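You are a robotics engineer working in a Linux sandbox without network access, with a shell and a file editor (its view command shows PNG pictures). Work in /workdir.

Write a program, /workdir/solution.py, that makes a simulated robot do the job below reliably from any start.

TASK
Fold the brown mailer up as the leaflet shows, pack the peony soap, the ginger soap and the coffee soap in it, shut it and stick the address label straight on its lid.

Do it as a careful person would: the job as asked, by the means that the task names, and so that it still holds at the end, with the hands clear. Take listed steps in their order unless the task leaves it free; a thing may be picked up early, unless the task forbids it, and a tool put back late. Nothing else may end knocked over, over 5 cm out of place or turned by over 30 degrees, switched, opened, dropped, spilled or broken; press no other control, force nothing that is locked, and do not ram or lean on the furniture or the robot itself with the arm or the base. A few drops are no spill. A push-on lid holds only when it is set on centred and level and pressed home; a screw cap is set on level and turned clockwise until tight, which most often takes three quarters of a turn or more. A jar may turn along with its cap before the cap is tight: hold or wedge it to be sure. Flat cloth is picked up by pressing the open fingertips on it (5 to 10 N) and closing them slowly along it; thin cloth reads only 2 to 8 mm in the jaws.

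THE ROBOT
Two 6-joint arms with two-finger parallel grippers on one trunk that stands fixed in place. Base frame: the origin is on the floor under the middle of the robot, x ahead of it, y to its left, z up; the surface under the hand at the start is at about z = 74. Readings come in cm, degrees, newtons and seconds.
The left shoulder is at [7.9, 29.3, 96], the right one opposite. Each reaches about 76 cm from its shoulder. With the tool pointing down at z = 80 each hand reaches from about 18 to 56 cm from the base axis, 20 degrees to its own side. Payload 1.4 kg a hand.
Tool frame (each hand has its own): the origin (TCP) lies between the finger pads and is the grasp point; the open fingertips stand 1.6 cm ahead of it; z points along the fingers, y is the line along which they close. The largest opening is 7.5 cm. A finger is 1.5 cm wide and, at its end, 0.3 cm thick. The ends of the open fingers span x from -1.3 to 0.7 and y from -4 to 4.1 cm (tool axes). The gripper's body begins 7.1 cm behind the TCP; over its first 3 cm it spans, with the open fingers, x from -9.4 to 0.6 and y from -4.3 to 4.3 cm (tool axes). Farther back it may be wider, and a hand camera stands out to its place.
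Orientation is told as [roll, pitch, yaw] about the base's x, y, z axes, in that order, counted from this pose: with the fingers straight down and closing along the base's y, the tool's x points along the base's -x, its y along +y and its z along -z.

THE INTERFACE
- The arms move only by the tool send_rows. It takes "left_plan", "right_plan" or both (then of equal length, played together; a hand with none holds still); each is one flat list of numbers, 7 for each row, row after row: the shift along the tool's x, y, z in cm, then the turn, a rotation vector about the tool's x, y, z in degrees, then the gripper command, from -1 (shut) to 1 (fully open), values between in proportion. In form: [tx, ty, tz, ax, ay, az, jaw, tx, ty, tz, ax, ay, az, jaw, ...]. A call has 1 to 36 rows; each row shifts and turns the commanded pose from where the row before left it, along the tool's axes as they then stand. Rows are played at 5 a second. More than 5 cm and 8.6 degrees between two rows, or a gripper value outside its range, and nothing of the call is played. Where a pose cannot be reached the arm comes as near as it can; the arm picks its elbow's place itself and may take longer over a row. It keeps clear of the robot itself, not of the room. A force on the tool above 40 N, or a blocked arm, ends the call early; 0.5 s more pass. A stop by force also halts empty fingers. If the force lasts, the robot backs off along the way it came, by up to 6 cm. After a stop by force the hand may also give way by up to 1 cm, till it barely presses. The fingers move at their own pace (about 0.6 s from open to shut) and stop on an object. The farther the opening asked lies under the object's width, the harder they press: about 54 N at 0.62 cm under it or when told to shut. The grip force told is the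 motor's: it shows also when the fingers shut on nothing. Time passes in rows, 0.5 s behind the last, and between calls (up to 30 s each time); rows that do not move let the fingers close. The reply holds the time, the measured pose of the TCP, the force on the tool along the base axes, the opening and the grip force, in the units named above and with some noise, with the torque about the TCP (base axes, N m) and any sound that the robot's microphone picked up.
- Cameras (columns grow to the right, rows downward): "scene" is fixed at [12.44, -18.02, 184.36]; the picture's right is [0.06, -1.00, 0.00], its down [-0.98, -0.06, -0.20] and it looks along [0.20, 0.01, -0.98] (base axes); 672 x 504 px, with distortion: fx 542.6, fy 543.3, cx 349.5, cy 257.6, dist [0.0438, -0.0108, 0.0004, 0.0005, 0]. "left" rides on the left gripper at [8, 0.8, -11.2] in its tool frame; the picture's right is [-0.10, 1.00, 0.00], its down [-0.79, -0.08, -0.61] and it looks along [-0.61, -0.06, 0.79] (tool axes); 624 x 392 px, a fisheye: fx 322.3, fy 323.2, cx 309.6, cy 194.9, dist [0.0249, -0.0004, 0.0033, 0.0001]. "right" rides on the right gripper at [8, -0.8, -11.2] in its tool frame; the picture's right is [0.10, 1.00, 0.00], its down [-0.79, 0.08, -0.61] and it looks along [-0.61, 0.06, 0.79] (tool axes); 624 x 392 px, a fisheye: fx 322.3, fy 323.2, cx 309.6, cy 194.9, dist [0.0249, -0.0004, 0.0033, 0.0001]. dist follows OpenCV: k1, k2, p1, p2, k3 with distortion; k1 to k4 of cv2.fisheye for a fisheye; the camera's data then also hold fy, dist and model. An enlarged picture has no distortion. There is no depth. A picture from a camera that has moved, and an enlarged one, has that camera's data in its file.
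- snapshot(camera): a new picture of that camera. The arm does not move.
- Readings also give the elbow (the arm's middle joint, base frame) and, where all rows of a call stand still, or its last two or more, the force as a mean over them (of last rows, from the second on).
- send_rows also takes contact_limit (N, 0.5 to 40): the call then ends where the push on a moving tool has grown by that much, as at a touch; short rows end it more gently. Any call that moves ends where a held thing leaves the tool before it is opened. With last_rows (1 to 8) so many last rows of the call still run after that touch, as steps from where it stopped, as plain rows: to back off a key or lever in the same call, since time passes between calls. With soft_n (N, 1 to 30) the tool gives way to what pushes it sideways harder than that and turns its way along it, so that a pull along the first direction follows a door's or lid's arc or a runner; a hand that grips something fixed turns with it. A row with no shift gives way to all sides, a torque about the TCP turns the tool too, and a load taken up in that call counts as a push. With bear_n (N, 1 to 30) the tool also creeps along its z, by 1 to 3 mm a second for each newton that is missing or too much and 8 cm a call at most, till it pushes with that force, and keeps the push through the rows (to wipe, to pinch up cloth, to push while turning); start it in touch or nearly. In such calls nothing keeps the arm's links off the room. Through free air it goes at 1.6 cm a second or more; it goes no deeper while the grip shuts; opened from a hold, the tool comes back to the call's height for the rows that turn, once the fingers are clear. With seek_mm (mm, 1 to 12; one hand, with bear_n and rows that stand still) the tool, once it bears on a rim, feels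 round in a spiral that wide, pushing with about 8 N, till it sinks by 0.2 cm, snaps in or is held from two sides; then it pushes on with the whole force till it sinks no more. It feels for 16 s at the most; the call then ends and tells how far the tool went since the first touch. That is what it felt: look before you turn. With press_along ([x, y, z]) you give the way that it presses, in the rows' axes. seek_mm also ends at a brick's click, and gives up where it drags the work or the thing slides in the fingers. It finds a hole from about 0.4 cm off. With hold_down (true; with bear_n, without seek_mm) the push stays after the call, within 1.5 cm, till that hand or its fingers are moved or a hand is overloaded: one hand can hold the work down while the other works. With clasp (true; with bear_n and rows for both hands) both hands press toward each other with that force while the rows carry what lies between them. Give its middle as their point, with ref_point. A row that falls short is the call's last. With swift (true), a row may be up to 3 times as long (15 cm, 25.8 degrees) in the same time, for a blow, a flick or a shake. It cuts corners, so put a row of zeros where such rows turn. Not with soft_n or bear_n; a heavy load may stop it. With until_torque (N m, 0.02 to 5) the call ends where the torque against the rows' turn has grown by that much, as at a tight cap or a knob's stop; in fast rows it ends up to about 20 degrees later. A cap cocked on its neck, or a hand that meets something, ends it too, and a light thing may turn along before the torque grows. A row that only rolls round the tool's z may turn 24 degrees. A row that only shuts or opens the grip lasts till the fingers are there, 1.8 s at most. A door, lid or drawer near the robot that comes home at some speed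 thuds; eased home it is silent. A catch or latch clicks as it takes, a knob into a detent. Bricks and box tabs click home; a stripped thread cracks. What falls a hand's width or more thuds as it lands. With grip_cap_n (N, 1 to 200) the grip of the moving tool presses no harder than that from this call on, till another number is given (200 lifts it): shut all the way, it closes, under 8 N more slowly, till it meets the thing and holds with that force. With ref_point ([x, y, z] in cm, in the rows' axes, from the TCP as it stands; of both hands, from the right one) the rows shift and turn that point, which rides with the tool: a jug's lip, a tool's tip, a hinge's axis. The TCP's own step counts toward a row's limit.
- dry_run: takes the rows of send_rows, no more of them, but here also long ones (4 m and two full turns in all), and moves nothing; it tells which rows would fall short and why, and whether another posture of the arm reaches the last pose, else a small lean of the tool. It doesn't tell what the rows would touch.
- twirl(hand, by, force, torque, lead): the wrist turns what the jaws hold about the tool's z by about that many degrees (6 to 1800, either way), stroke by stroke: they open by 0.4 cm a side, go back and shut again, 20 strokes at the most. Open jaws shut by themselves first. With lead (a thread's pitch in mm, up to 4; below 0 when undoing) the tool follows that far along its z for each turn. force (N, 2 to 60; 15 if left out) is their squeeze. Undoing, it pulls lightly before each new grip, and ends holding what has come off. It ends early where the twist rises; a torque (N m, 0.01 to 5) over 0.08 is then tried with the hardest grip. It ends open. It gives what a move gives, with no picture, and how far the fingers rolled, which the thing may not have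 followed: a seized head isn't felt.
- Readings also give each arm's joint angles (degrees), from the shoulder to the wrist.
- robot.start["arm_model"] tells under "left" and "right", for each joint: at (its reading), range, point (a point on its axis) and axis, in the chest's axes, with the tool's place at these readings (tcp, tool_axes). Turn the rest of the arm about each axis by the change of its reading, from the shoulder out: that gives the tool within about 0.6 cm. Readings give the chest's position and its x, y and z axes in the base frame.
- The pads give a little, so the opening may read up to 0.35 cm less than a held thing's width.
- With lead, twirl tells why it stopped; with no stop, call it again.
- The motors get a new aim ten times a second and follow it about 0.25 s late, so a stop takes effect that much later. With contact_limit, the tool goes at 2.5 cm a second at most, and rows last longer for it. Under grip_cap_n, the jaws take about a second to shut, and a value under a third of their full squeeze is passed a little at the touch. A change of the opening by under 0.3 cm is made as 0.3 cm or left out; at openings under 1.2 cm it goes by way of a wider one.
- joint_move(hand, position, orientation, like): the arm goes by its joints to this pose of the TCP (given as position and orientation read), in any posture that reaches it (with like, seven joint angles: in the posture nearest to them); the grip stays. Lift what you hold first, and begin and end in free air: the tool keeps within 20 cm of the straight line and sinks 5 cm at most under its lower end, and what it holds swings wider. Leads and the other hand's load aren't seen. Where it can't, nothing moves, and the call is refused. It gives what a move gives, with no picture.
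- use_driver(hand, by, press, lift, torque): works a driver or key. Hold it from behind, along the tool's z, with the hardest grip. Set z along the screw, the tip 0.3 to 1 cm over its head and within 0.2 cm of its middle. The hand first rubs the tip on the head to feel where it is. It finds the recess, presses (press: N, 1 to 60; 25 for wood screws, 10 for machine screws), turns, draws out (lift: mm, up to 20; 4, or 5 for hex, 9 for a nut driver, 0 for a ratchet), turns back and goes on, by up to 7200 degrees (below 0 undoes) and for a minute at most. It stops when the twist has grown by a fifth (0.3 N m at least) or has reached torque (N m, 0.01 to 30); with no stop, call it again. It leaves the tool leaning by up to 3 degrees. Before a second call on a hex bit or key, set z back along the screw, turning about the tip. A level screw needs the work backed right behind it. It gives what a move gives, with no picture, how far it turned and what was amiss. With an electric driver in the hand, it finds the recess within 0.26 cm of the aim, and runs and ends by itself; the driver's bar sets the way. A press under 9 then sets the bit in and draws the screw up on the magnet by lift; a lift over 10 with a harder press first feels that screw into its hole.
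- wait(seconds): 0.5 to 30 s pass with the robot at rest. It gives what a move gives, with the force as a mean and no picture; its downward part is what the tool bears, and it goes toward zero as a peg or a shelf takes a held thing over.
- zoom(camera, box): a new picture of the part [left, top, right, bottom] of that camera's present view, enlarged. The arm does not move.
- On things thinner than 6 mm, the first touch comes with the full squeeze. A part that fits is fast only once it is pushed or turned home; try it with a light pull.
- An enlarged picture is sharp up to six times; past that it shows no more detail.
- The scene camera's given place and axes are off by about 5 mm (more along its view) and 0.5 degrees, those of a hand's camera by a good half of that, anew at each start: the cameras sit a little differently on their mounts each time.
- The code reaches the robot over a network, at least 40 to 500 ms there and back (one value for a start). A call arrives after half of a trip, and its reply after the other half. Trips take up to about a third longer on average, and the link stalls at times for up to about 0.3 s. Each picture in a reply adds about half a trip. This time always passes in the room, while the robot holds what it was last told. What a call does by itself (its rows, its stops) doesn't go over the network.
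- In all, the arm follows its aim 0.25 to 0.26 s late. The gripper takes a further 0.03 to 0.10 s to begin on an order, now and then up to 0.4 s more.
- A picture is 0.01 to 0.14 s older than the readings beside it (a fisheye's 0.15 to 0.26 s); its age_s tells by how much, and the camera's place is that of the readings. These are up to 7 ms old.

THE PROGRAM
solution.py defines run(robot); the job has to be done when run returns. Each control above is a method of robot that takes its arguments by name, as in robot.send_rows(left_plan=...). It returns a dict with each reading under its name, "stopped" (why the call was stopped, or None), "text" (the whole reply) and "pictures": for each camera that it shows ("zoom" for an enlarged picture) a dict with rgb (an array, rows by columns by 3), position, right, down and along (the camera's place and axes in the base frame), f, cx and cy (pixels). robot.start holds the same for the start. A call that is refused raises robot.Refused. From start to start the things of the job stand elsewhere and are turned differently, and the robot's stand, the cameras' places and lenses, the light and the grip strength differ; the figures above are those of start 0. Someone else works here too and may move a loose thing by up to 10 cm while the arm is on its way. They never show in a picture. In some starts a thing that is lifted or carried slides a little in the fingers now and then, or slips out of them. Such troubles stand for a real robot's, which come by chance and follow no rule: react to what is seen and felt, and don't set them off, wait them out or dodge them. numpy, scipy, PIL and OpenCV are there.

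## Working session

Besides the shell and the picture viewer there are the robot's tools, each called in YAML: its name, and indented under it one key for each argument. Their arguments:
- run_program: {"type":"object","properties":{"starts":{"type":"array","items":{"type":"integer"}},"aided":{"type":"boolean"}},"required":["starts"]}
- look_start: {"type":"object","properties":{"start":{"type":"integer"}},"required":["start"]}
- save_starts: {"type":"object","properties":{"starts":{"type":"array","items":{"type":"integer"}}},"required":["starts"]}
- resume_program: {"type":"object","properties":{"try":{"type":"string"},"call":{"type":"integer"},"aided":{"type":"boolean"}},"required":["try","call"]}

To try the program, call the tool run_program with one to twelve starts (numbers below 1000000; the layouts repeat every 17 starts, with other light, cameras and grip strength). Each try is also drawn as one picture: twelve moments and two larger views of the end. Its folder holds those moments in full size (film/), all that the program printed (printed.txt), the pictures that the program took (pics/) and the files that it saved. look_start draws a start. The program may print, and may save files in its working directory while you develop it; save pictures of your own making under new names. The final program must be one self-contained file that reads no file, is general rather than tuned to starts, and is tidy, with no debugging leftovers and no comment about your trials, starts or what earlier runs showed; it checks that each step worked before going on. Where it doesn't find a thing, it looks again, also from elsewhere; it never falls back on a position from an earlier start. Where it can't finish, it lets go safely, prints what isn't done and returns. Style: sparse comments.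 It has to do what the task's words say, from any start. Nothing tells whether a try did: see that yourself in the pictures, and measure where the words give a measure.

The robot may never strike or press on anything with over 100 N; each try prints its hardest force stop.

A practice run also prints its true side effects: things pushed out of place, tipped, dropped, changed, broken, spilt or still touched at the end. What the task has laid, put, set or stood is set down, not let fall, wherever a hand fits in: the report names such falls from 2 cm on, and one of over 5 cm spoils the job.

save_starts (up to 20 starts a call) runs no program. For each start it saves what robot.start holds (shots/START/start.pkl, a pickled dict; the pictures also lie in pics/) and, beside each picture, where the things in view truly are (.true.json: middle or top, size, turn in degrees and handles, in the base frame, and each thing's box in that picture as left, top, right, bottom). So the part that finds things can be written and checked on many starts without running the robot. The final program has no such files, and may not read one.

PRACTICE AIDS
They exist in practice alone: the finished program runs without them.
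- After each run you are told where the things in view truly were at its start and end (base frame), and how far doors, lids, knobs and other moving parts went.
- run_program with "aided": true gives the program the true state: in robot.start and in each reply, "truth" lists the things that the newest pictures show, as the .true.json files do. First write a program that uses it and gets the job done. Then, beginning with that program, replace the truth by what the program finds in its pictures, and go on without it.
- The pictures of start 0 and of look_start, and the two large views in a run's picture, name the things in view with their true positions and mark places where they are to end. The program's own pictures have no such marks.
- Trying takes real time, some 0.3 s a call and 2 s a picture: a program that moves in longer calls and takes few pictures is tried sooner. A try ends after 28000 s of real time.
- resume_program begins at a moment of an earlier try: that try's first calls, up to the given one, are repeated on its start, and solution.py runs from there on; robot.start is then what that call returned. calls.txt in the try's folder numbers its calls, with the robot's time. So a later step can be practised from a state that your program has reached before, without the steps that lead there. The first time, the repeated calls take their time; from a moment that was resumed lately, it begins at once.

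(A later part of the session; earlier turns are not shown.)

View /workdir/pics/m0.png

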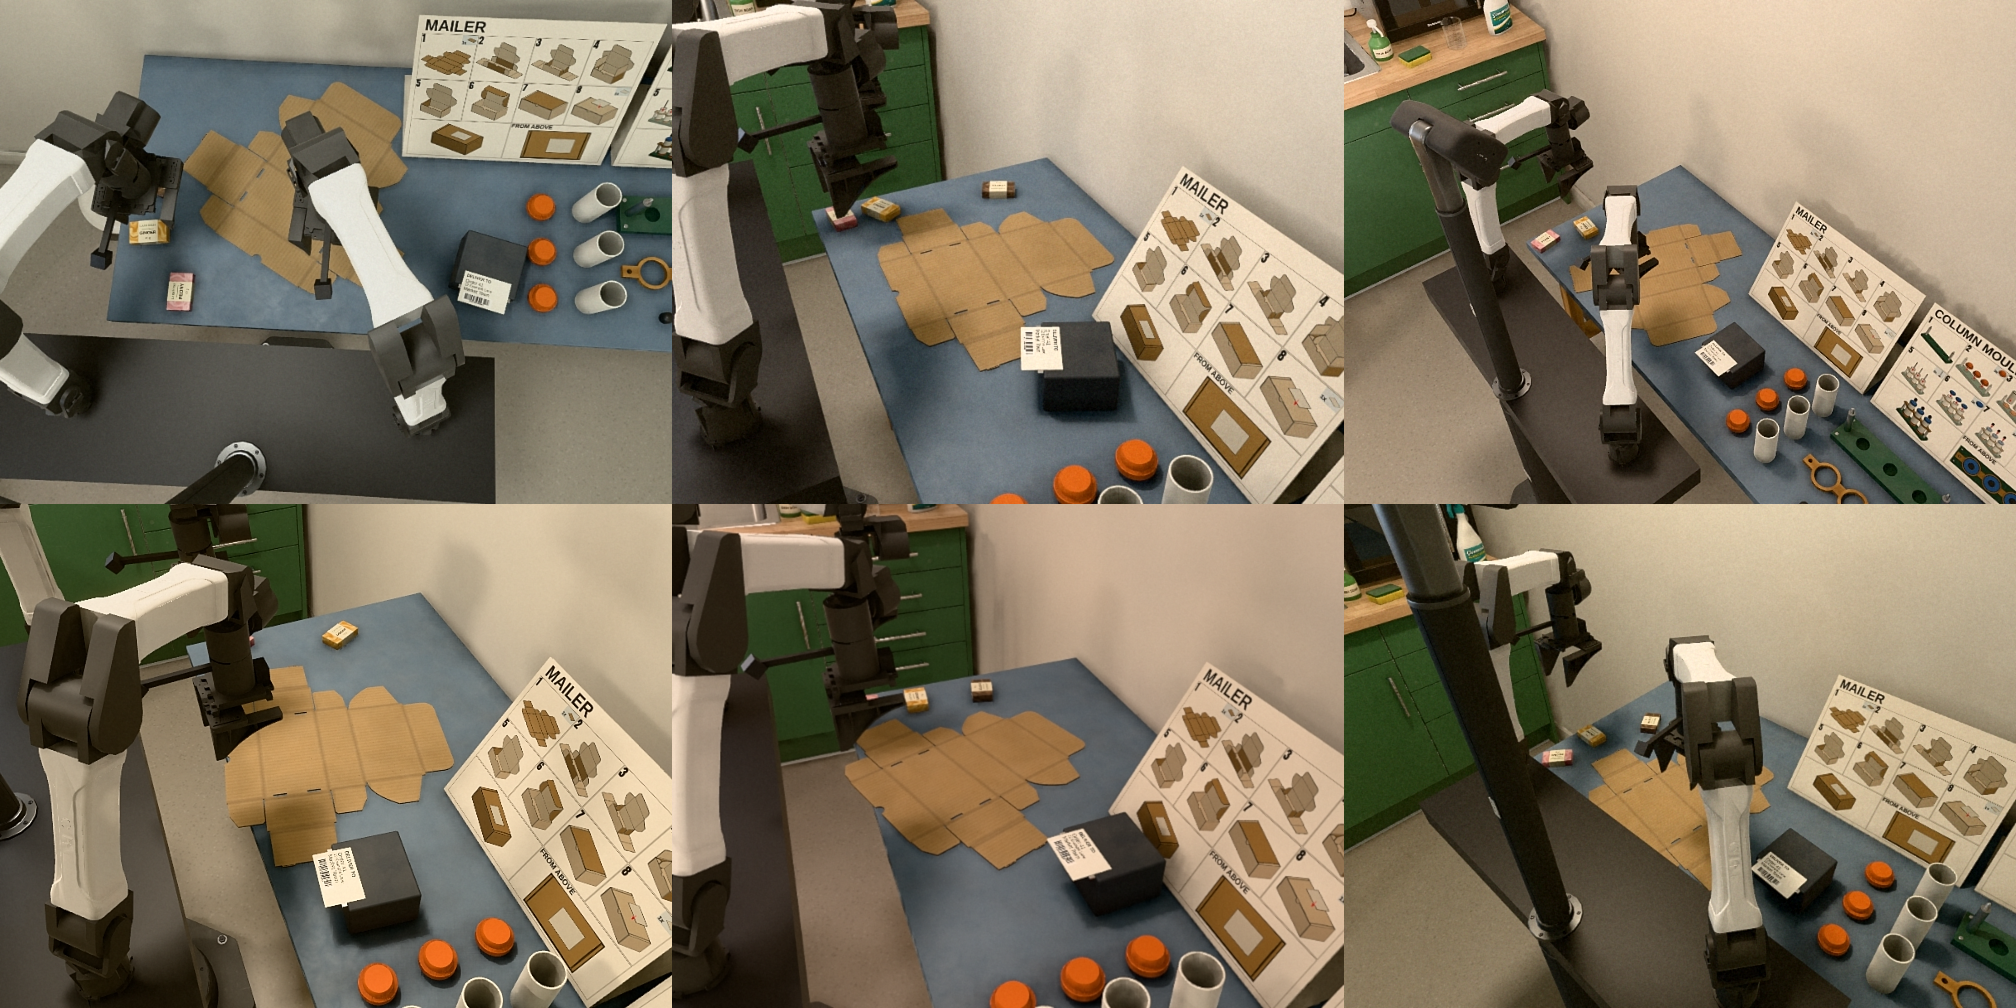

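View /workdir/pics/m1.png

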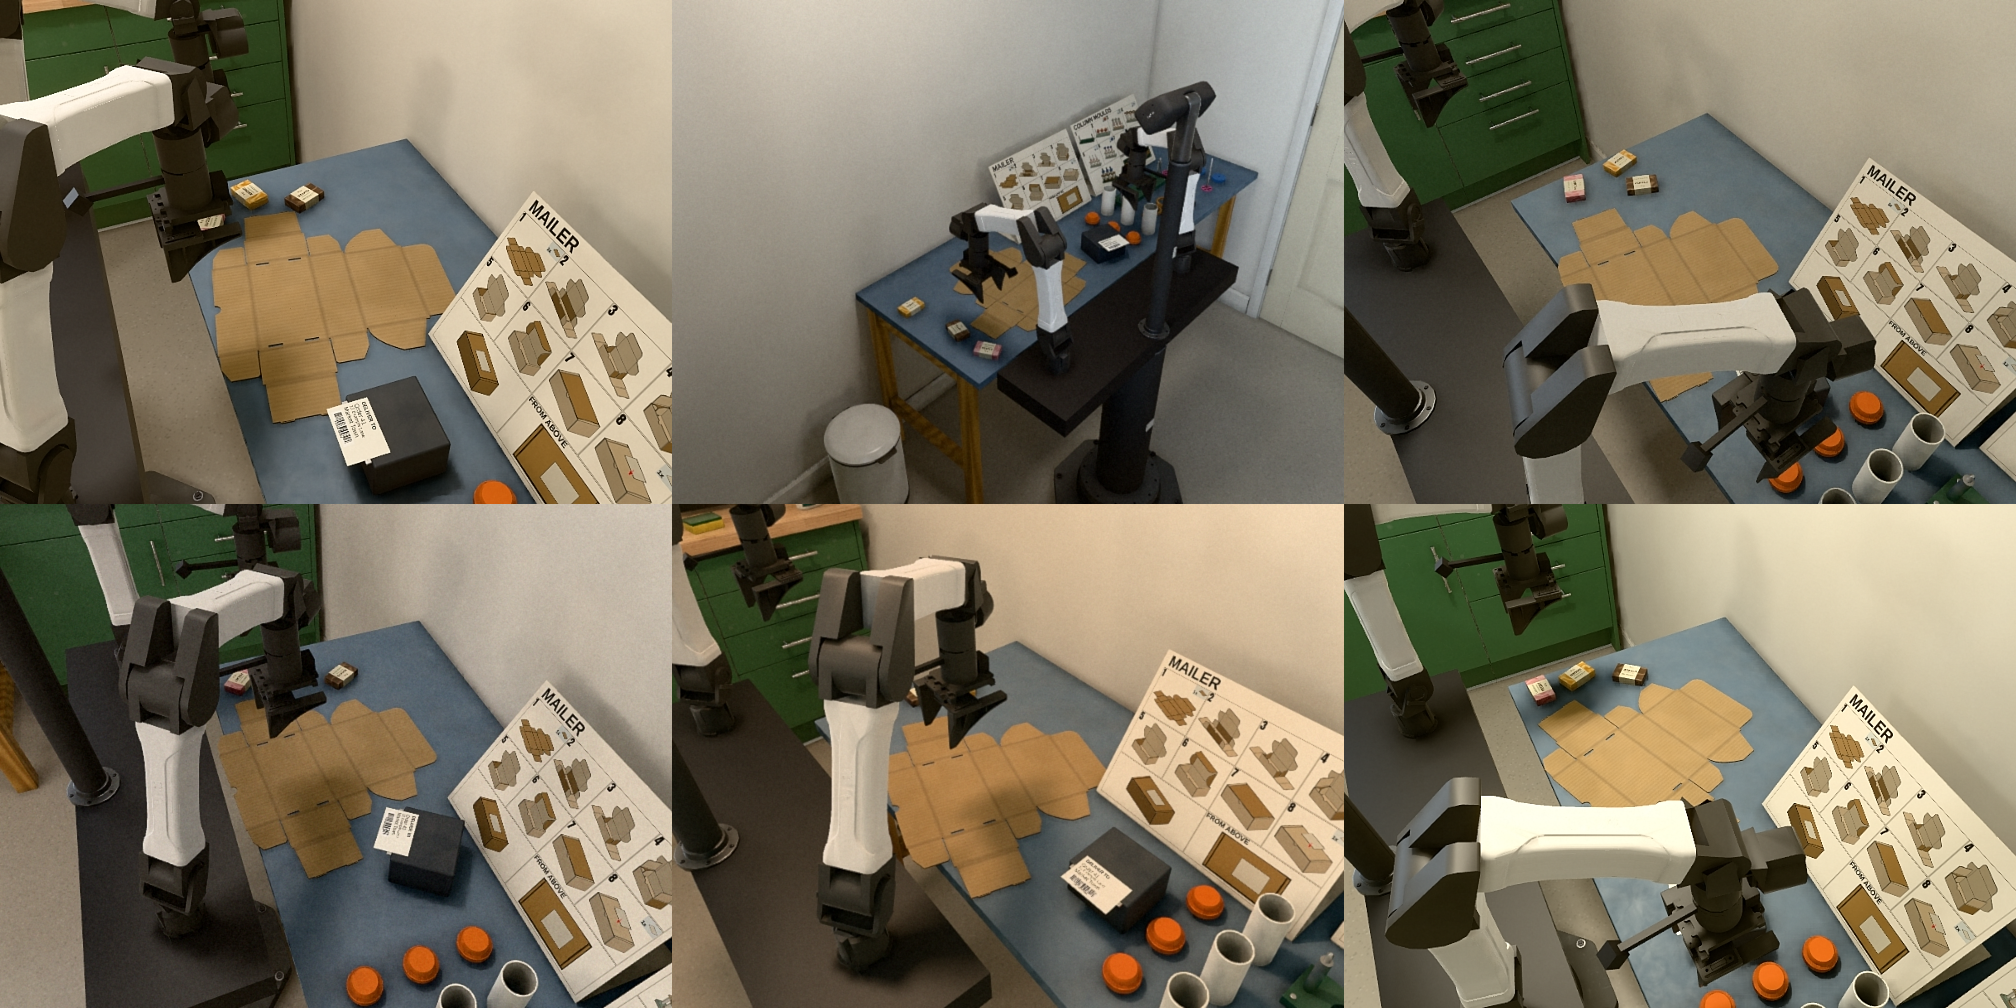

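View /workdir/pics/m2.png

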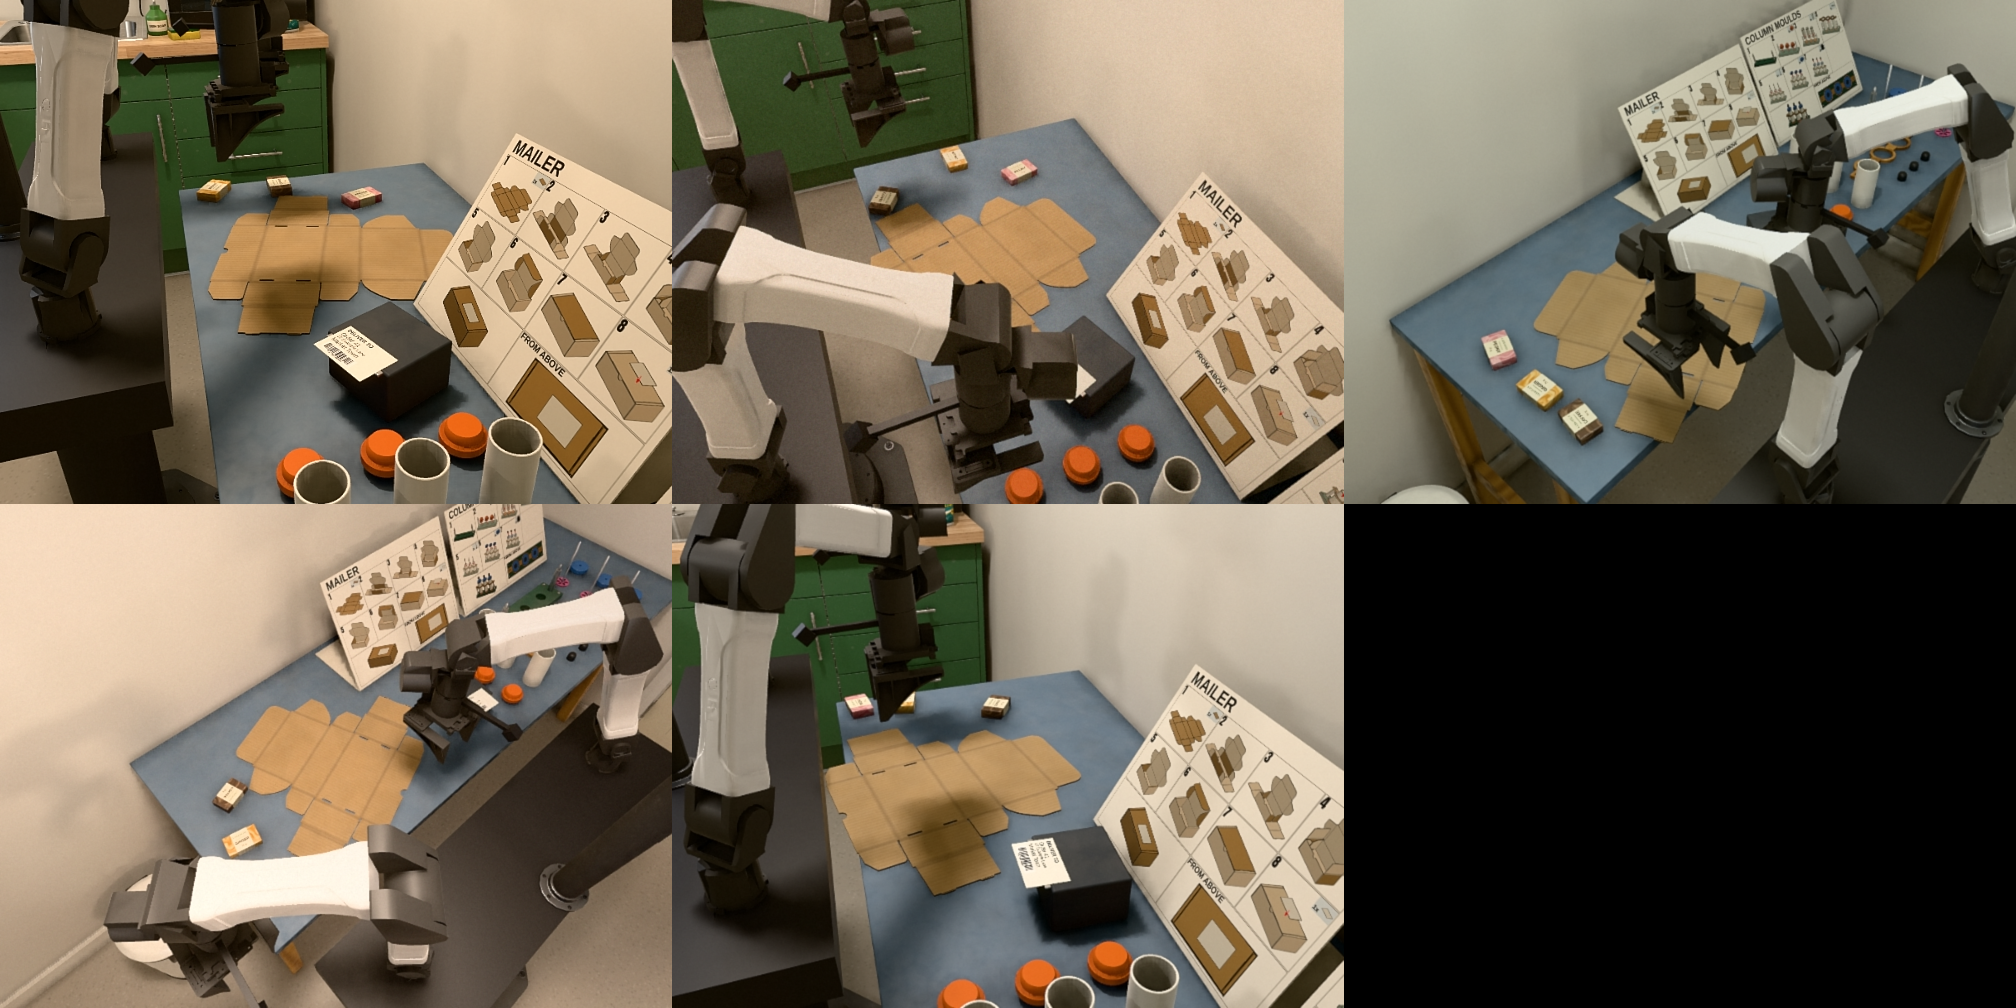

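```bash
cd /workdir; cat > tab.py <<'E'
import json,pickle,numpy as np
allnames={}
for i in range(17):
    T={}
    for c in ['scene','left','right']:
        for t in json.load(open(f'shots/{i}/pics/000_{c}.true.json'))['things']: T[t['name']]=t
    s=pickle.load(open(f'shots/{i}/start.pkl','rb'))
    def f(n):
        t=T.get(n)
        return '%s %s'%(t['centre'],t['yaw']) if t else None
    print(i,'M',f('brown mailer'),T['brown mailer']['size'],'L',f('address label'),'| P',f('peony soap'),'G',f('ginger soap'),'C',f('coffee soap'))
    print('    cam',s['pictures']['scene']['position'],s['pictures']['scene']['f'],s['pictures']['scene']['rgb'].shape,s['left_position'],s['right_position'],s['chest position'],s['arm_model']['left']['point'][0])
    for n,t in T.items(): allnames.setdefault(n,[]).append((i,t))
for n,l in allnames.items(): print(n,len(l),l[0])
E
python3 tab.py
```

```text
0 M [45.0, -3.6, 74.1] -120.0 [21.6, 11.8, 0.3] L [28.6, -42.6, 81.6] -104.0 | P [26.4, 17.3, 75.0] 1.0 G [38.5, 25.2, 75.0] -83.0 C [50.2, 24.1, 75.0] 161.0
    cam [ 12.44 -18.02 184.36] 542.6 (504, 672, 3) [35.35, 17.86, 95.45] [30.61, -13.03, 100.05] [0.01, -0.01, 95.99] [6.0, 30.0, -4.09]
1 M [46.1, -0.1, 74.1] -91.0 [21.6, 11.8, 0.3] L [48.2, -31.2, 81.6] -115.0 | P [30.3, 29.5, 75.0] -85.0 G [38.9, 29.1, 75.0] -59.0 C [65.8, 25.4, 75.0] 155.0
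    cam [ 17.23 -91.31 147.58] 623.7 (504, 672, 3) [31.58, 24.0, 98.1] [26.04, -7.59, 100.82] [0.0, -0.01, 96.0] [6.0, 30.0, -4.09]
2 M [51.0, 20.3, 74.1] 159.0 [21.6, 11.8, 0.3] L [38.8, -21.5, 81.6] -90.0 | P [29.4, 47.1, 75.0] 10.0 G [42.0, 44.5, 75.0] -93.0 C [52.7, 40.6, 75.0] 83.0
    cam [-27.14 -96.98 220.03] 689.1 (504, 672, 3) [32.18, 38.09, 101.02] [26.71, 4.86, 95.66] [0.0, 0.0, 96.01] [6.0, 30.0, -4.09]
3 M [41.8, 7.2, 74.1] -102.0 [21.6, 11.8, 0.3] L [38.8, -25.7, 81.6] -98.0 | P [40.3, 41.7, 75.0] -148.0 G [63.7, 36.7, 75.0] 29.0 C [35.3, 30.9, 75.0] -54.0
    cam [ 22.22 -68.53 159.68] 607.3 (504, 672, 3) [29.92, 26.02, 95.38] [27.03, -3.2, 95.53] [0.01, -0.02, 96.01] [6.0, 30.0, -4.09]
4 M [42.6, 8.1, 74.1] -72.0 [21.6, 11.8, 0.3] L [54.9, -25.2, 81.6] -90.0 | P [34.9, 39.2, 75.0] -101.0 G [45.6, 38.6, 75.0] 83.0 C [60.7, 37.3, 75.0] -105.0
    cam [ 23.93 -83.26 143.73] 613.7 (504, 672, 3) [31.81, 29.16, 95.41] [26.98, -1.35, 95.56] [0.0, 0.01, 96.02] [6.0, 30.0, -4.09]
5 M [31.9, 12.1, 74.1] -100.0 [21.6, 11.8, 0.3] L [30.2, -21.9, 81.6] -96.0 | P [26.1, 45.3, 75.0] 140.0 G [38.4, 46.3, 75.0] -93.0 C [53.7, 38.0, 75.0] -147.0
    cam [-21.04 -46.42 158.08] 469.8 (504, 672, 3) [30.16, 43.6, 99.7] [26.95, 1.76, 95.57] [0.01, 0.01, 96.0] [6.0, 30.0, -4.09]
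6 M [44.6, 1.8, 74.1] -101.0 [21.6, 11.8, 0.3] L [44.0, -31.9, 81.6] -94.0 | P [36.8, 26.9, 75.0] -116.0 G [47.1, 33.7, 75.0] -72.0 C [57.7, 28.0, 75.0] -156.0
    cam [ 25.12 -74.5  155.87] 620.2 (504, 672, 3) [35.75, 27.67, 95.45] [26.7, -5.42, 98.2] [-0.01, -0.03, 96.0] [6.0, 30.0, -4.09]
7 M [41.6, 1.4, 74.1] -86.0 [21.6, 11.8, 0.3] L [32.9, -31.5, 81.6] -106.0 | P [32.1, 31.6, 75.0] -152.0 G [64.1, 34.7, 75.0] 90.0 C [45.1, 31.7, 75.0] -13.0
    cam [-77.43 134.09 221.34] 689.1 (504, 672, 3) [32.84, 28.62, 95.48] [29.25, -41.02, 95.26] [-0.02, -0.0, 95.99] [6.0, 30.0, -4.09]
8 M [39.4, 5.7, 74.1] -99.0 [21.6, 11.8, 0.3] L [44.3, -26.5, 81.6] -109.0 | P [44.2, 40.5, 75.0] 66.0 G [57.9, 41.8, 75.0] -166.0 C [57.9, 31.6, 75.0] -27.0
    cam [ 10.2  -57.37 166.15] 550.6 (504, 672, 3) [20.42, 51.97, 100.86] [30.13, -39.18, 95.01] [-0.02, 0.01, 96.0] [6.0, 30.0, -4.09]
9 M [30.9, 1.0, 74.1] -87.0 [21.6, 11.8, 0.3] L [43.1, -24.7, 81.6] -127.0 | P [27.5, 32.4, 75.0] -133.0 G [39.4, 35.6, 75.0] -137.0 C [51.0, 26.0, 75.0] 31.0
    cam [ 15.54 -73.96 162.38] 558.5 (504, 672, 3) [28.95, 26.97, 95.41] [26.97, -3.44, 95.49] [0.01, 0.01, 96.0] [6.0, 30.0, -4.09]
10 M [37.3, -3.3, 74.1] -107.0 [21.6, 11.8, 0.3] L [38.6, -40.0, 81.6] -86.0 | P [35.1, 31.4, 75.0] -165.0 G [59.8, 26.1, 75.0] -124.0 C [49.0, 29.2, 75.0] -1.0
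    cam [ -2.98 -74.11 152.39] 561.0 (504, 672, 3) [24.22, 48.66, 97.63] [32.32, -8.09, 95.51] [-0.0, -0.0, 96.0] [6.0, 30.0, -4.09]
11 M [41.2, 9.8, 74.1] -70.0 [21.6, 11.8, 0.3] L [36.9, -25.9, 81.6] -107.0 | P [31.4, 40.9, 75.0] 93.0 G [40.7, 41.7, 75.0] -159.0 C [52.2, 36.3, 75.0] 139.0
    cam [ 19.13 -61.81 166.94] 562.9 (504, 672, 3) [29.53, 36.63, 99.11] [30.97, -36.91, 95.34] [-0.01, -0.0, 96.0] [6.0, 30.0, -4.09]
12 M [38.4, 1.1, 74.1] -108.0 [21.6, 11.8, 0.3] L [38.3, -39.4, 81.6] -68.0 | P [57.4, 18.6, 75.0] -162.0 G [27.5, 31.8, 75.0] -122.0 C [41.7, 30.3, 75.0] 89.0
    cam [ 20.68 -96.29 128.33] 612.5 (504, 672, 3) [32.93, 22.04, 97.78] [26.59, -5.66, 98.57] [-0.01, 0.01, 95.99] [6.0, 30.0, -4.09]
13 M [42.4, 3.3, 74.1] -75.0 [21.6, 11.8, 0.3] L [50.8, -28.0, 81.6] -70.0 | P [66.4, 29.5, 75.0] 13.0 G [53.5, 40.2, 75.0] 91.0 C [34.2, 31.4, 75.0] -123.0
    cam [ 26.29 -70.75 160.99] 574.6 (504, 672, 3) [32.22, 29.91, 95.45] [29.33, -40.78, 95.2] [0.01, 0.01, 96.0] [6.0, 30.0, -4.09]
14 M [46.9, 9.3, 74.1] -67.0 [21.6, 11.8, 0.3] L [43.8, -19.2, 81.6] -123.0 | P [70.5, 37.5, 75.0] 160.0 G [57.1, 38.4, 75.0] 2.0 C [46.6, 37.9, 75.0] -8.0
    cam [-15.37  77.61 176.43] 689.1 (504, 672, 3) [27.38, 28.62, 95.39] [27.21, -1.86, 95.53] [-0.01, 0.01, 96.01] [6.0, 30.0, -4.09]
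15 M [44.3, 7.0, 74.1] -69.0 [21.6, 11.8, 0.3] L [36.0, -26.1, 81.6] -95.0 | P [31.3, 34.3, 75.0] -138.0 G [48.1, 38.3, 75.0] -103.0 C [59.6, 33.8, 75.0] 108.0
    cam [  2.97  48.27 172.06] 461.4 (504, 672, 3) [20.3, 52.0, 98.65] [27.07, -2.87, 95.52] [-0.0, -0.0, 96.01] [6.0, 30.0, -4.09]
16 M [30.5, -0.2, 74.1] -80.0 [21.6, 11.8, 0.3] L [43.5, -31.3, 81.6] -95.0 | P [24.8, 36.3, 75.0] 98.0 G [34.5, 35.4, 75.0] 77.0 C [53.5, 26.9, 75.0] 57.0
    cam [ 22.02 -93.62 139.03] 628.6 (504, 672, 3) [31.2, 24.1, 98.61] [26.85, -3.72, 95.51] [0.0, 0.0, 95.98] [6.0, 30.0, -4.09]
brown mailer 17 (0, {'name': 'brown mailer', 'centre': [45.0, -3.6, 74.1], 'size': [21.6, 11.8, 0.3], 'yaw': -120.0, 'tilt': 0, 'foot_top_z': [74.0, 74.3], 'box': [302, 95, 473, 221]})
peony soap 17 (0, {'name': 'peony soap', 'centre': [26.4, 17.3, 75.0], 'size': [7.6, 4.6, 2.0], 'yaw': 1.0, 'tilt': 0, 'foot_top_z': [74.0, 76.0], 'box': [529, 26, 595, 101]})
brown mailer inside 17 (0, {'name': 'brown mailer inside', 'top': [45.4, -3.8, 74.3], 'size': [17.2, 9.1], 'yaw': -120.0})
ginger soap 17 (0, {'name': 'ginger soap', 'centre': [38.5, 25.2, 75.0], 'size': [7.6, 4.6, 2.0], 'yaw': -83.0, 'tilt': 0, 'foot_top_z': [74.0, 76.0], 'box': [549, 130, 601, 171]})
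coffee soap 17 (0, {'name': 'coffee soap', 'centre': [50.2, 24.1, 75.0], 'size': [7.6, 4.6, 2.0], 'yaw': 161.0, 'tilt': 0, 'foot_top_z': [74.0, 76.0], 'box': [520, 190, 567, 240]})
address label 17 (0, {'name': 'address label', 'centre': [28.6, -42.6, 81.6], 'size': [9.0, 6.0, 0.0], 'yaw': -104.0, 'tilt': 0, 'foot_top_z': [81.5, 81.6], 'box': [28, 27, 109, 115]})
brown mailer left front ear 13 (0, {'name': 'brown mailer left front ear', 'centre': [43.8, 12.4, 74.1], 'handles': [[45.2, 14.0, 74.1]], 'moves': 'turns', 'axis': [0.86, -0.51, 0.0], 'pivot': [42.3, 10.2, 74.1], 'now': -0.0, 'shut_open': [90.0, 0.0], 'box': [473, 146, 516, 196]})
brown mailer right front ear 13 (0, {'name': 'brown mailer right front ear', 'centre': [30.5, -10.3, 74.1], 'handles': [[29.8, -12.2, 74.1]], 'moves': 'turns', 'axis': [-0.86, 0.51, 0.0], 'pivot': [31.6, -7.9, 74.1], 'now': -0.0, 'shut_open': [90.0, 0.0], 'box': [319, 37, 390, 97]})
brown mailer right wall top 14 (0, {'name': 'brown mailer right wall top', 'centre': [35.9, -19.1, 74.1], 'moves': 'turns', 'axis': [-0.86, 0.51, 0.0], 'pivot': [36.1, -18.8, 74.1], 'now': 0.0, 'shut_open': [90.0, 0.0], 'box': [253, 65, 303, 141]})
brown mailer right outer wall 13 (0, {'name': 'brown mailer right outer wall', 'centre': [37.8, -15.9, 74.1], 'moves': 'turns', 'axis': [-0.86, 0.51, 0.0], 'pivot': [39.5, -12.9, 74.1], 'now': -0.0, 'shut_open': [90.0, 0.0], 'box': [255, 65, 354, 169]})
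brown mailer front wall 12 (0, {'name': 'brown mailer front wall', 'centre': [37.0, 1.1, 74.1], 'moves': 'turns', 'axis': [0.51, 0.86, 0.0], 'pivot': [39.9, -0.6, 74.1], 'now': 0.0, 'shut_open': [90.0, 0.0], 'box': [354, 50, 505, 182]})
brown mailer right inner wall 10 (0, {'name': 'brown mailer right inner wall', 'centre': [34.0, -22.3, 74.1], 'handles': [[32.7, -24.5, 74.1]], 'moves': 'turns', 'axis': [-0.86, 0.51, 0.0], 'pivot': [35.7, -19.4, 74.1], 'now': 0.0, 'shut_open': [90.0, 0.0], 'box': [209, 37, 298, 141]})
brown mailer left outer wall 14 (0, {'name': 'brown mailer left outer wall', 'centre': [52.3, 8.7, 74.1], 'moves': 'turns', 'axis': [0.86, -0.51, 0.0], 'pivot': [50.5, 5.7, 74.1], 'now': -0.0, 'shut_open': [90.0, 0.0], 'box': [437, 183, 500, 243]})
brown mailer left wall top 14 (0, {'name': 'brown mailer left wall top', 'centre': [54.1, 11.9, 74.1], 'moves': 'turns', 'axis': [0.86, -0.51, 0.0], 'pivot': [54.0, 11.6, 74.1], 'now': 0.0, 'shut_open': [90.0, 0.0], 'box': [459, 205, 499, 244]})
brown mailer left inner wall 13 (0, {'name': 'brown mailer left inner wall', 'centre': [56.0, 15.1, 74.1], 'handles': [[57.3, 17.3, 74.1]], 'moves': 'turns', 'axis': [0.86, -0.51, 0.0], 'pivot': [54.3, 12.2, 74.1], 'now': 0.0, 'shut_open': [90.0, 0.0], 'box': [460, 206, 520, 264]})
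brown mailer right back ear 6 (0, {'name': 'brown mailer right back ear', 'centre': [46.3, -19.6, 74.1], 'handles': [[44.9, -21.1, 74.1]], 'moves': 'turns', 'axis': [-0.86, 0.51, 0.0], 'pivot': [47.8, -17.4, 74.1], 'now': 0.0, 'shut_open': [90.0, 0.0], 'box': [251, 152, 302, 204]})
brown mailer left back ear 8 (1, {'name': 'brown mailer left back ear', 'centre': [55.4, 12.9, 74.1], 'handles': [[55.0, 15.0, 74.1]], 'moves': 'turns', 'axis': [1.0, -0.01, 0.0], 'pivot': [55.5, 10.3, 74.1], 'now': 0.0, 'shut_open': [90.0, 0.0], 'box': [369, 213, 380, 239]})
brown mailer right lid wing 3 (2, {'name': 'brown mailer right lid wing', 'centre': [32.9, 7.6, 74.1], 'handles': [[30.1, 7.4, 74.1]], 'moves': 'turns', 'axis': [0.36, 0.93, 0.0], 'pivot': [35.3, 6.8, 74.1], 'now': 0.0, 'shut_open': [90.0, 0.0], 'box': [290, 86, 376, 165]})
brown mailer tuck flap 1 (2, {'name': 'brown mailer tuck flap', 'centre': [41.1, -5.0, 74.1], 'handles': [[40.2, -7.1, 74.1]], 'moves': 'turns', 'axis': [-0.93, 0.36, 0.0], 'pivot': [42.2, -2.2, 74.1], 'now': -0.0, 'shut_open': [90.0, 0.0], 'box': [202, 105, 282, 236]})
brown mailer lid 1 (2, {'name': 'brown mailer lid', 'centre': [44.3, 3.1, 74.1], 'moves': 'turns', 'axis': [-0.93, 0.36, 0.0], 'pivot': [46.4, 8.5, 74.1], 'now': -0.0, 'shut_open': [90.0, 0.0], 'box': [225, 121, 373, 265]})
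brown mailer back wall 6 (2, {'name': 'brown mailer back wall', 'centre': [47.6, 11.6, 74.1], 'moves': 'turns', 'axis': [-0.93, 0.36, 0.0], 'pivot': [48.8, 14.8, 74.1], 'now': -0.0, 'shut_open': [90.0, 0.0], 'box': [295, 159, 420, 284]})
label feeder 6 (2, {'name': 'label feeder', 'centre': [44.1, -21.5, 77.7], 'size': [12.0, 11.8, 7.5], 'yaw': -90.0, 'tilt': 0, 'foot_top_z': [74.0, 81.5], 'box': [45, 144, 160, 256]})
brown mailer left lid wing 1 (4, {'name': 'brown mailer left lid wing', 'centre': [56.3, 25.6, 74.1], 'handles': [[56.6, 28.4, 74.1]], 'moves': 'turns', 'axis': [0.95, 0.32, 0.0], 'pivot': [56.9, 23.1, 74.1], 'now': 0.0, 'shut_open': [90.0, 0.0]})
foot bung 4 (7, {'name': 'foot bung', 'centre': [43.5, -45.5, 75.7], 'size': [5.6, 5.6, 3.4], 'yaw': -90.0, 'tilt': 0, 'foot_top_z': [74.0, 77.4], 'box': [233, 158, 281, 202]})
mould pipe 4 (7, {'name': 'mould pipe', 'centre': [43.5, -55.0, 79.5], 'size': [5.0, 4.9, 11.0], 'yaw': 0.0, 'tilt': 0, 'foot_top_z': [74.0, 85.0], 'box': [133, 150, 204, 237]})
pull knob 2 (8, {'name': 'pull knob', 'centre': [36.5, -65.0, 75.1], 'size': [2.3, 2.3, 2.2], 'yaw': 0.0, 'tilt': 0, 'foot_top_z': [74.0, 76.2], 'box': [77, 109, 100, 134]})
```

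```bash
cd /workdir; cat > solution.py <<'E'
import numpy as np, pickle
from PIL import Image
def run(robot):
    print(robot.start.keys())
    for t in robot.start.get('truth',[]): print(t)
    boxes=[[400,5,672,175],[410,25,540,85],[530,25,660,95],[405,75,535,135],[520,75,650,135],[420,110,620,170],[440,220,540,320]]
    for i,b in enumerate(boxes):
        r=robot.zoom(camera='scene',box=b)
        p=r['pictures']['zoom']
        print(r['time'],p['rgb'].shape,{k:v for k,v in p.items() if k!='rgb'})
    print(r['text'])
E
```

```text
(no output)
```

run_program:
  starts: [0]
  aided: true

```text
start 0: the program crashed; ended at 0 s after 1 calls; force stops 0; side effects: none; picture: runs/002_start0/film.png
truly, at the start (base frame, cm): brown mailer middle [45.0, -3.6, 74.1], turned -120.0 degrees; peony soap middle [26.4, 17.3, 75.0], turned 1.0 degrees; brown mailer inside top [45.4, -3.8, 74.3], turned -120.0 degrees; ginger soap middle [38.5, 25.2, 75.0], turned -83.0 degrees; coffee soap middle [50.2, 24.1, 75.0], turned 161.0 degrees; address label middle [28.6, -42.6, 81.6], turned -104.0 degrees; brown mailer left front ear middle [43.8, 12.4, 74.1], turned to -0.0 degrees (shut 90.0, open 0.0); brown mailer right front ear middle [30.5, -10.3, 74.1], turned to -0.0 degrees (shut 90.0, open 0.0); brown mailer right wall top middle [35.9, -19.1, 74.1], turned to 0.0 degrees (shut 90.0, open 0.0); brown mailer right outer wall middle [37.8, -15.9, 74.1], turned to -0.0 degrees (shut 90.0, open 0.0); brown mailer front wall middle [37.0, 1.1, 74.1], turned to 0.0 degrees (shut 90.0, open 0.0); brown mailer right inner wall middle [34.0, -22.3, 74.1], turned to 0.0 degrees (shut 90.0, open 0.0); brown mailer left outer wall middle [52.3,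 8.7, 74.1], turned to -0.0 degrees (shut 90.0, open 0.0); brown mailer left wall top middle [54.1, 11.9, 74.1], turned to 0.0 degrees (shut 90.0, open 0.0); brown mailer left inner wall middle [56.0, 15.1, 74.1], turned to 0.0 degrees (shut 90.0, open 0.0); brown mailer right back ear middle [46.3, -19.6, 74.1], turned to 0.0 degrees (shut 90.0, open 0.0)
truly, at the end (base frame, cm): brown mailer middle [45.0, -3.6, 74.1], turned -120.0 degrees; peony soap middle [26.4, 17.3, 75.0], turned 1.0 degrees; brown mailer inside top [45.4, -3.8, 74.3], turned -120.0 degrees; ginger soap middle [38.5, 25.2, 75.0], turned -83.0 degrees; coffee soap middle [50.2, 24.1, 75.0], turned 161.0 degrees; address label middle [28.6, -42.6, 81.6], turned -104.0 degrees; brown mailer left front ear middle [43.8, 12.4, 74.1], turned to -0.0 degrees (shut 90.0, open 0.0); brown mailer right front ear middle [30.5, -10.3, 74.1], turned to -0.0 degrees (shut 90.0, open 0.0); brown mailer right wall top middle [35.9, -19.1, 74.1], turned to 0.0 degrees (shut 90.0, open 0.0); brown mailer right outer wall middle [37.8, -15.9, 74.1], turned to -0.0 degrees (shut 90.0, open 0.0); brown mailer front wall middle [37.0, 1.1, 74.1], turned to 0.0 degrees (shut 90.0, open 0.0); brown mailer right inner wall middle [34.0, -22.3, 74.1], turned to 0.0 degrees (shut 90.0, open 0.0); brown mailer left outer wall middle [52.3, 8.7, 74.1], turned to -0.0 degrees (shut 90.0, open 0.0); brown mailer left wall top middle [54.1, 11.9, 74.1], turned to 0.0 degrees (shut 90.0, open 0.0); brown mailer left inner wall middle [56.0, 15.1, 74.1], turned to 0.0 degrees (shut 90.0, open 0.0); brown mailer right back ear middle [46.3, -19.6, 74.1], turned to 0.0 degrees (shut 90.0, open 0.0)
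truly, parts that move: brown mailer left front ear turns from 90 (shut) to 0 (open) degrees: -0 at the start, -0 to -0 on the way, -0 at the end; brown mailer right front ear turns from 90 (shut) to 0 (open) degrees: -0 at the start, -0 to -0 on the way, -0 at the end; brown mailer right wall top turns from 90 (shut) to 0 (open) degrees: 0 at the start, 0 to 0 on the way, 0 at the end; brown mailer right outer wall turns from 90 (shut) to 0 (open) degrees: -0 at the start, -0 to -0 on the way, -0 at the end; brown mailer front wall turns from 90 (shut) to 0 (open) degrees: 0 at the start, 0 to 0 on the way, 0 at the end; brown mailer right inner wall turns from 90 (shut) to 0 (open) degrees: 0 at the start, 0 to 0 on the way, 0 at the end; brown mailer left outer wall turns from 90 (shut) to 0 (open) degrees: -0 at the start, -0 to -0 on the way, -0 at the end; brown mailer left wall top turns from 90 (shut) to 0 (open) degrees: 0 at the start, 0 to 0 on the way, 0 at the end
6, 81.6], 'size': [9.0, 6.0, 0.0], 'yaw': -104.0, 'tilt': 0, 'foot_top_z': [81.5, 81.6]}
{'name': 'brown mailer left front ear', 'centre': [43.8, 12.4, 74.1], 'handles': [[45.2, 14.0, 74.1]], 'moves': 'turns', 'axis': [0.86, -0.51, 0.0], 'pivot': [42.3, 10.2, 74.1], 'now': -0.0, 'shut_open': [90.0, 0.0]}
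{'name': 'brown mailer right front ear', 'centre': [30.5, -10.3, 74.1], 'handles': [[29.8, -12.2, 74.1]], 'moves': 'turns', 'axis': [-0.86, 0.51, 0.0], 'pivot': [31.6, -7.9, 74.1], 'now': -0.0, 'shut_open': [90.0, 0.0]}
{'name': 'brown mailer right wall top', 'centre': [35.9, -19.1, 74.1], 'moves': 'turns', 'axis': [-0.86, 0.51, 0.0], 'pivot': [36.1, -18.8, 74.1], 'now': 0.0, 'shut_open': [90.0, 0.0]}
{'name': 'brown mailer right outer wall', 'centre': [37.8, -15.9, 74.1], 'moves': 'turns', 'axis': [-0.86, 0.51, 0.0], 'pivot': [39.5, -12.9, 74.1], 'now': -0.0, 'shut_open': [90.0, 0.0]}
{'name': 'brown mailer front wall', 'centre': [37.0, 1.1, 74.1], 'moves': 'turns', 'axis': [0.51, 0.86, 0.0], 'pivot': [39.9, -0.6, 74.1], 'now': 0.0, 'shut_open': [90.0, 0.0]}
{'name': 'brown mailer right inner wall', 'centre': [34.0, -22.3, 74.1], 'handles': [[32.7, -24.5, 74.1]], 'moves': 'turns', 'axis': [-0.86, 0.51, 0.0], 'pivot': [35.7, -19.4, 74.1], 'now': 0.0, 'shut_open': [90.0, 0.0]}
{'name': 'brown mailer left outer wall', 'centre': [52.3, 8.7, 74.1], 'moves': 'turns', 'axis': [0.86, -0.51, 0.0], 'pivot': [50.5, 5.7, 74.1], 'now': -0.0, 'shut_open': [90.0, 0.0]}
{'name': 'brown mailer left wall top', 'centre': [54.1, 11.9, 74.1], 'moves': 'turns', 'axis': [0.86, -0.51, 0.0], 'pivot': [54.0, 11.6, 74.1], 'now': 0.0, 'shut_open': [90.0, 0.0]}
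{'name': 'brown mailer left inner wall', 'centre': [56.0, 15.1, 74.1], 'handles': [[57.3, 17.3, 74.1]], 'moves': 'turns', 'axis': [0.86, -0.51, 0.0], 'pivot': [54.3, 12.2, 74.1], 'now': 0.0, 'shut_open': [90.0, 0.0]}
{'name': 'brown mailer right back ear', 'centre': [46.3, -19.6, 74.1], 'handles': [[44.9, -21.1, 74.1]], 'moves': 'turns', 'axis': [-0.86, 0.51, 0.0], 'pivot': [47.8, -17.4, 74.1], 'now': 0.0, 'shut_open': [90.0, 0.0]}
Traceback (most recent call last):
  File "solution.py", line 10, in run
    print(r['time'],p['rgb'].shape,{k:v for k,v in p.items() if k!='rgb'})
          ~^^^^^^^^
KeyError: 'time'
```

```bash
cd /workdir; sed -i "s/print(r\['time'\],/print(r.keys(),/" solution.py; sed -i '/truth/d' solution.py; ls runs/*
```

```text
calls.txt
film
film.png
pics
printed.txt
solution.py
```

run_program:
  starts: [0]

```text
start 0: the program ran to its end; ended at 2 s after 7 calls; force stops 0; side effects: none; picture: runs/003_start0/film.png
truly, at the start (base frame, cm): brown mailer middle [45.0, -3.6, 74.1], turned -120.0 degrees; peony soap middle [26.4, 17.3, 75.0], turned 1.0 degrees; brown mailer inside top [45.4, -3.8, 74.3], turned -120.0 degrees; ginger soap middle [38.5, 25.2, 75.0], turned -83.0 degrees; coffee soap middle [50.2, 24.1, 75.0], turned 161.0 degrees; address label middle [28.6, -42.6, 81.6], turned -104.0 degrees; brown mailer left front ear middle [43.8, 12.4, 74.1], turned to -0.0 degrees (shut 90.0, open 0.0); brown mailer right front ear middle [30.5, -10.3, 74.1], turned to -0.0 degrees (shut 90.0, open 0.0); brown mailer right wall top middle [35.9, -19.1, 74.1], turned to 0.0 degrees (shut 90.0, open 0.0); brown mailer right outer wall middle [37.8, -15.9, 74.1], turned to -0.0 degrees (shut 90.0, open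 0.0); brown mailer front wall middle [37.0, 1.1, 74.1], turned to 0.0 degrees (shut 90.0, open 0.0); brown mailer right inner wall middle [34.0, -22.3, 74.1], turned to 0.0 degrees (shut 90.0, open 0.0); brown mailer left outer wall middle [52.3, 8.7, 74.1], turned to -0.0 degrees (shut 90.0, open 0.0); brown mailer left wall top middle [54.1, 11.9, 74.1], turned to 0.0 degrees (shut 90.0, open 0.0); brown mailer left inner wall middle [56.0, 15.1, 74.1], turned to 0.0 degrees (shut 90.0, open 0.0); brown mailer right back ear middle [46.3, -19.6, 74.1], turned to 0.0 degrees (shut 90.0, open 0.0)
truly, at the end (base frame, cm): brown mailer middle [45.0, -3.6, 74.1], turned -120.0 degrees; peony soap middle [26.4, 17.3, 75.0], turned 1.0 degrees; brown mailer inside top [45.4, -3.8, 74.3], turned -120.0 degrees; ginger soap middle [38.5, 25.2, 75.0], turned -83.0 degrees; coffee soap middle [50.2, 24.1, 75.0], turned 161.0 degrees; address label middle [28.6, -42.6, 81.6], turned -104.0 degrees; brown mailer left front ear middle [43.8, 12.4, 74.1], turned to -0.0 degrees (shut 90.0, open 0.0); brown mailer right front ear middle [30.5, -10.3, 74.1], turned to -0.0 degrees (shut 90.0, open 0.0); brown mailer right wall top middle [35.9, -19.1, 74.1], turned to 0.0 degrees (shut 90.0, open 0.0); brown mailer right outer wall middle [37.8, -15.9, 74.1], turned to -0.0 degrees (shut 90.0, open 0.0); brown mailer front wall middle [37.0, 1.1, 74.1], turned to 0.0 degrees (shut 90.0, open 0.0); brown mailer right inner wall middle [34.0, -22.3, 74.1], turned to 0.0 degrees (shut 90.0, open 0.0); brown mailer left outer wall middle [52.3, 8.7, 74.1], turned to -0.0 degrees (shut 90.0, open 0.0); brown mailer left wall top middle [54.1, 11.9, 74.1], turned to 0.0 degrees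 (shut 90.0, open 0.0); brown mailer left inner wall middle [56.0, 15.1, 74.1], turned to 0.0 degrees (shut 90.0, open 0.0); brown mailer right back ear middle [46.3, -19.6, 74.1], turned to 0.0 degrees (shut 90.0, open 0.0)
truly, parts that move: brown mailer left front ear turns from 90 (shut) to 0 (open) degrees: -0 at the start, -0 to -0 on the way, -0 at the end; brown mailer right front ear turns from 90 (shut) to 0 (open) degrees: -0 at the start, -0 to -0 on the way, -0 at the end; brown mailer right wall top turns from 90 (shut) to 0 (open) degrees: 0 at the start, 0 to 0 on the way, 0 at the end; brown mailer right outer wall turns from 90 (shut) to 0 (open) degrees: -0 at the start, -0 to -0 on the way, -0 at the end; brown mailer front wall turns from 90 (shut) to 0 (open) degrees: 0 at the start, 0 to 0 on the way, 0 at the end; brown mailer right inner wall turns from 90 (shut) to 0 (open) degrees: 0 at the start, 0 to 0 on the way, 0 at the end; brown mailer left outer wall turns from 90 (shut) to 0 (open) degrees: -0 at the start, -0 to -0 on the way, -0 at the end; brown mailer left wall top turns from 90 (shut) to 0 (open) degrees: 0 at the start, 0 to 0 on the way, 0 at the end
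chest position', 'chest axes', 'pictures', 'arm_model'])
dict_keys(['stopped', 'text', '2.51 times; it has an f, cx and cy of its own', 'pictures']) (506, 672, 3) {'position': array([ 12.44, -18.02, 184.36]), 'right': array([ 0.0569, -0.9984,  0.    ]), 'down': array([-0.9779, -0.0558, -0.2017]), 'along': array([ 0.2014,  0.0115, -0.9794]), 'f': 1362.4, 'cx': -125.7, 'cy': 654.9, 'age_s': 0.015}
dict_keys(['stopped', 'text', '5.22 times; it has an f, cx and cy of its own', 'pictures']) (506, 672, 3) {'position': array([ 12.44, -18.02, 184.36]), 'right': array([ 0.0569, -0.9984,  0.    ]), 'down': array([-0.9779, -0.0558, -0.2017]), 'along': array([ 0.2014,  0.0115, -0.9794]), 'f': 2833.1, 'cx': -313.5, 'cy': 1300.8, 'age_s': 0.042}
dict_keys(['stopped', 'text', '5.29 times; it has an f, cx and cy of its own', 'pictures']) (506, 672, 3) {'position': array([ 12.44, -18.02, 184.36]), 'right': array([ 0.0569, -0.9984,  0.    ]), 'down': array([-0.9779, -0.0558, -0.2017]), 'along': array([ 0.2014,  0.0115, -0.9794]), 'f': 2868.1, 'cx': -942.7, 'cy': 1282.3, 'age_s': 0.024}
dict_keys(['stopped', 'text', '5.21 times; it has an f, cx and cy of its own', 'pictures']) (506, 672, 3) {'position': array([ 12.44, -18.02, 184.36]), 'right': array([ 0.0569, -0.9984,  0.    ]), 'down': array([-0.9779, -0.0558, -0.2017]), 'along': array([ 0.2014,  0.0115, -0.9794]), 'f': 2827.7, 'cx': -287.9, 'cy': 1042.4, 'age_s': 0.027}
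dict_keys(['stopped', 'text', '5.28 times; it has an f, cx and cy of its own', 'pictures']) (506, 672, 3) {'position': array([ 12.44, -18.02, 184.36]), 'right': array([ 0.0569, -0.9984,  0.    ]), 'down': array([-0.9779, -0.0558, -0.2017]), 'along': array([ 0.2014,  0.0115, -0.9794]), 'f': 2866.2, 'cx': -892.7, 'cy': 1049.4, 'age_s': 0.024}
dict_keys(['stopped', 'text', '3.41 times; it has an f, cx and cy of its own', 'pictures']) (506, 672, 3) {'position': array([ 12.44, -18.02, 184.36]), 'right': array([ 0.0569, -0.9984,  0.    ]), 'down': array([-0.9779, -0.0558, -0.2017]), 'along': array([ 0.2014,  0.0115, -0.9794]), 'f': 1849.6, 'cx': -239.5, 'cy': 650.6, 'age_s': 0.04}
dict_keys(['stopped', 'text', '5.07 times; it has an f, cx and cy of its own', 'pictures']) (506, 672, 3) {'position': array([ 12.44, -18.02, 184.36]), 'right': array([ 0.0569, -0.9984,  0.    ]), 'down': array([-0.9779, -0.0558, -0.2017]), 'along': array([ 0.2014,  0.0115, -0.9794]), 'f': 2753.3, 'cx': -373.9, 'cy': 190.1, 'age_s': 0.023}
5.07 times; it has an f, cx and cy of its own
```

```bash
cd /workdir; ls runs/003_start0/pics runs/003_start0/film; cat runs/003_start0/calls.txt; python3 -c "
from PIL import Image
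import glob
fs=sorted(glob.glob('runs/003_start0/pics/*zoom.png'))
W=Image.new('RGB',(672*2*3//2,506*2*3//2))
for j,f in enumerate(fs[1:5]): W.paste(Image.open(f).resize((672*3//2,506*3//2),Image.LANCZOS),((j%2)*672*3//2,(j//2)*506*3//2))
W.save('pics/leaf.png')
W=Image.new('RGB',(672*3,506))
for j,f in enumerate([fs[0],fs[5],fs[6]]): W.paste(Image.open(f),(j*672,0))
W.save('pics/leaf2.png')
"
```

```text
runs/003_start0/film:
00_0s.png
01_0s.png
02_0s.png
03_0s.png
04_0s.png
05_0s.png
06_2s.png
07_2s.png
08_2s.png
09_2s.png
10_2s.png
11_2s.png

runs/003_start0/pics:
000_left.json
000_left.png
000_right.json
000_right.png
000_scene.json
000_scene.png
001_zoom.json
001_zoom.png
002_zoom.json
002_zoom.png
003_zoom.json
003_zoom.png
004_zoom.json
004_zoom.png
005_zoom.json
005_zoom.png
006_zoom.json
006_zoom.png
007_zoom.json
007_zoom.png
1 0.1 s zoom
2 0.5 s zoom
3 0.9 s zoom
4 1.2 s zoom
5 1.6 s zoom
6 1.9 s zoom
7 2.3 s zoom
```

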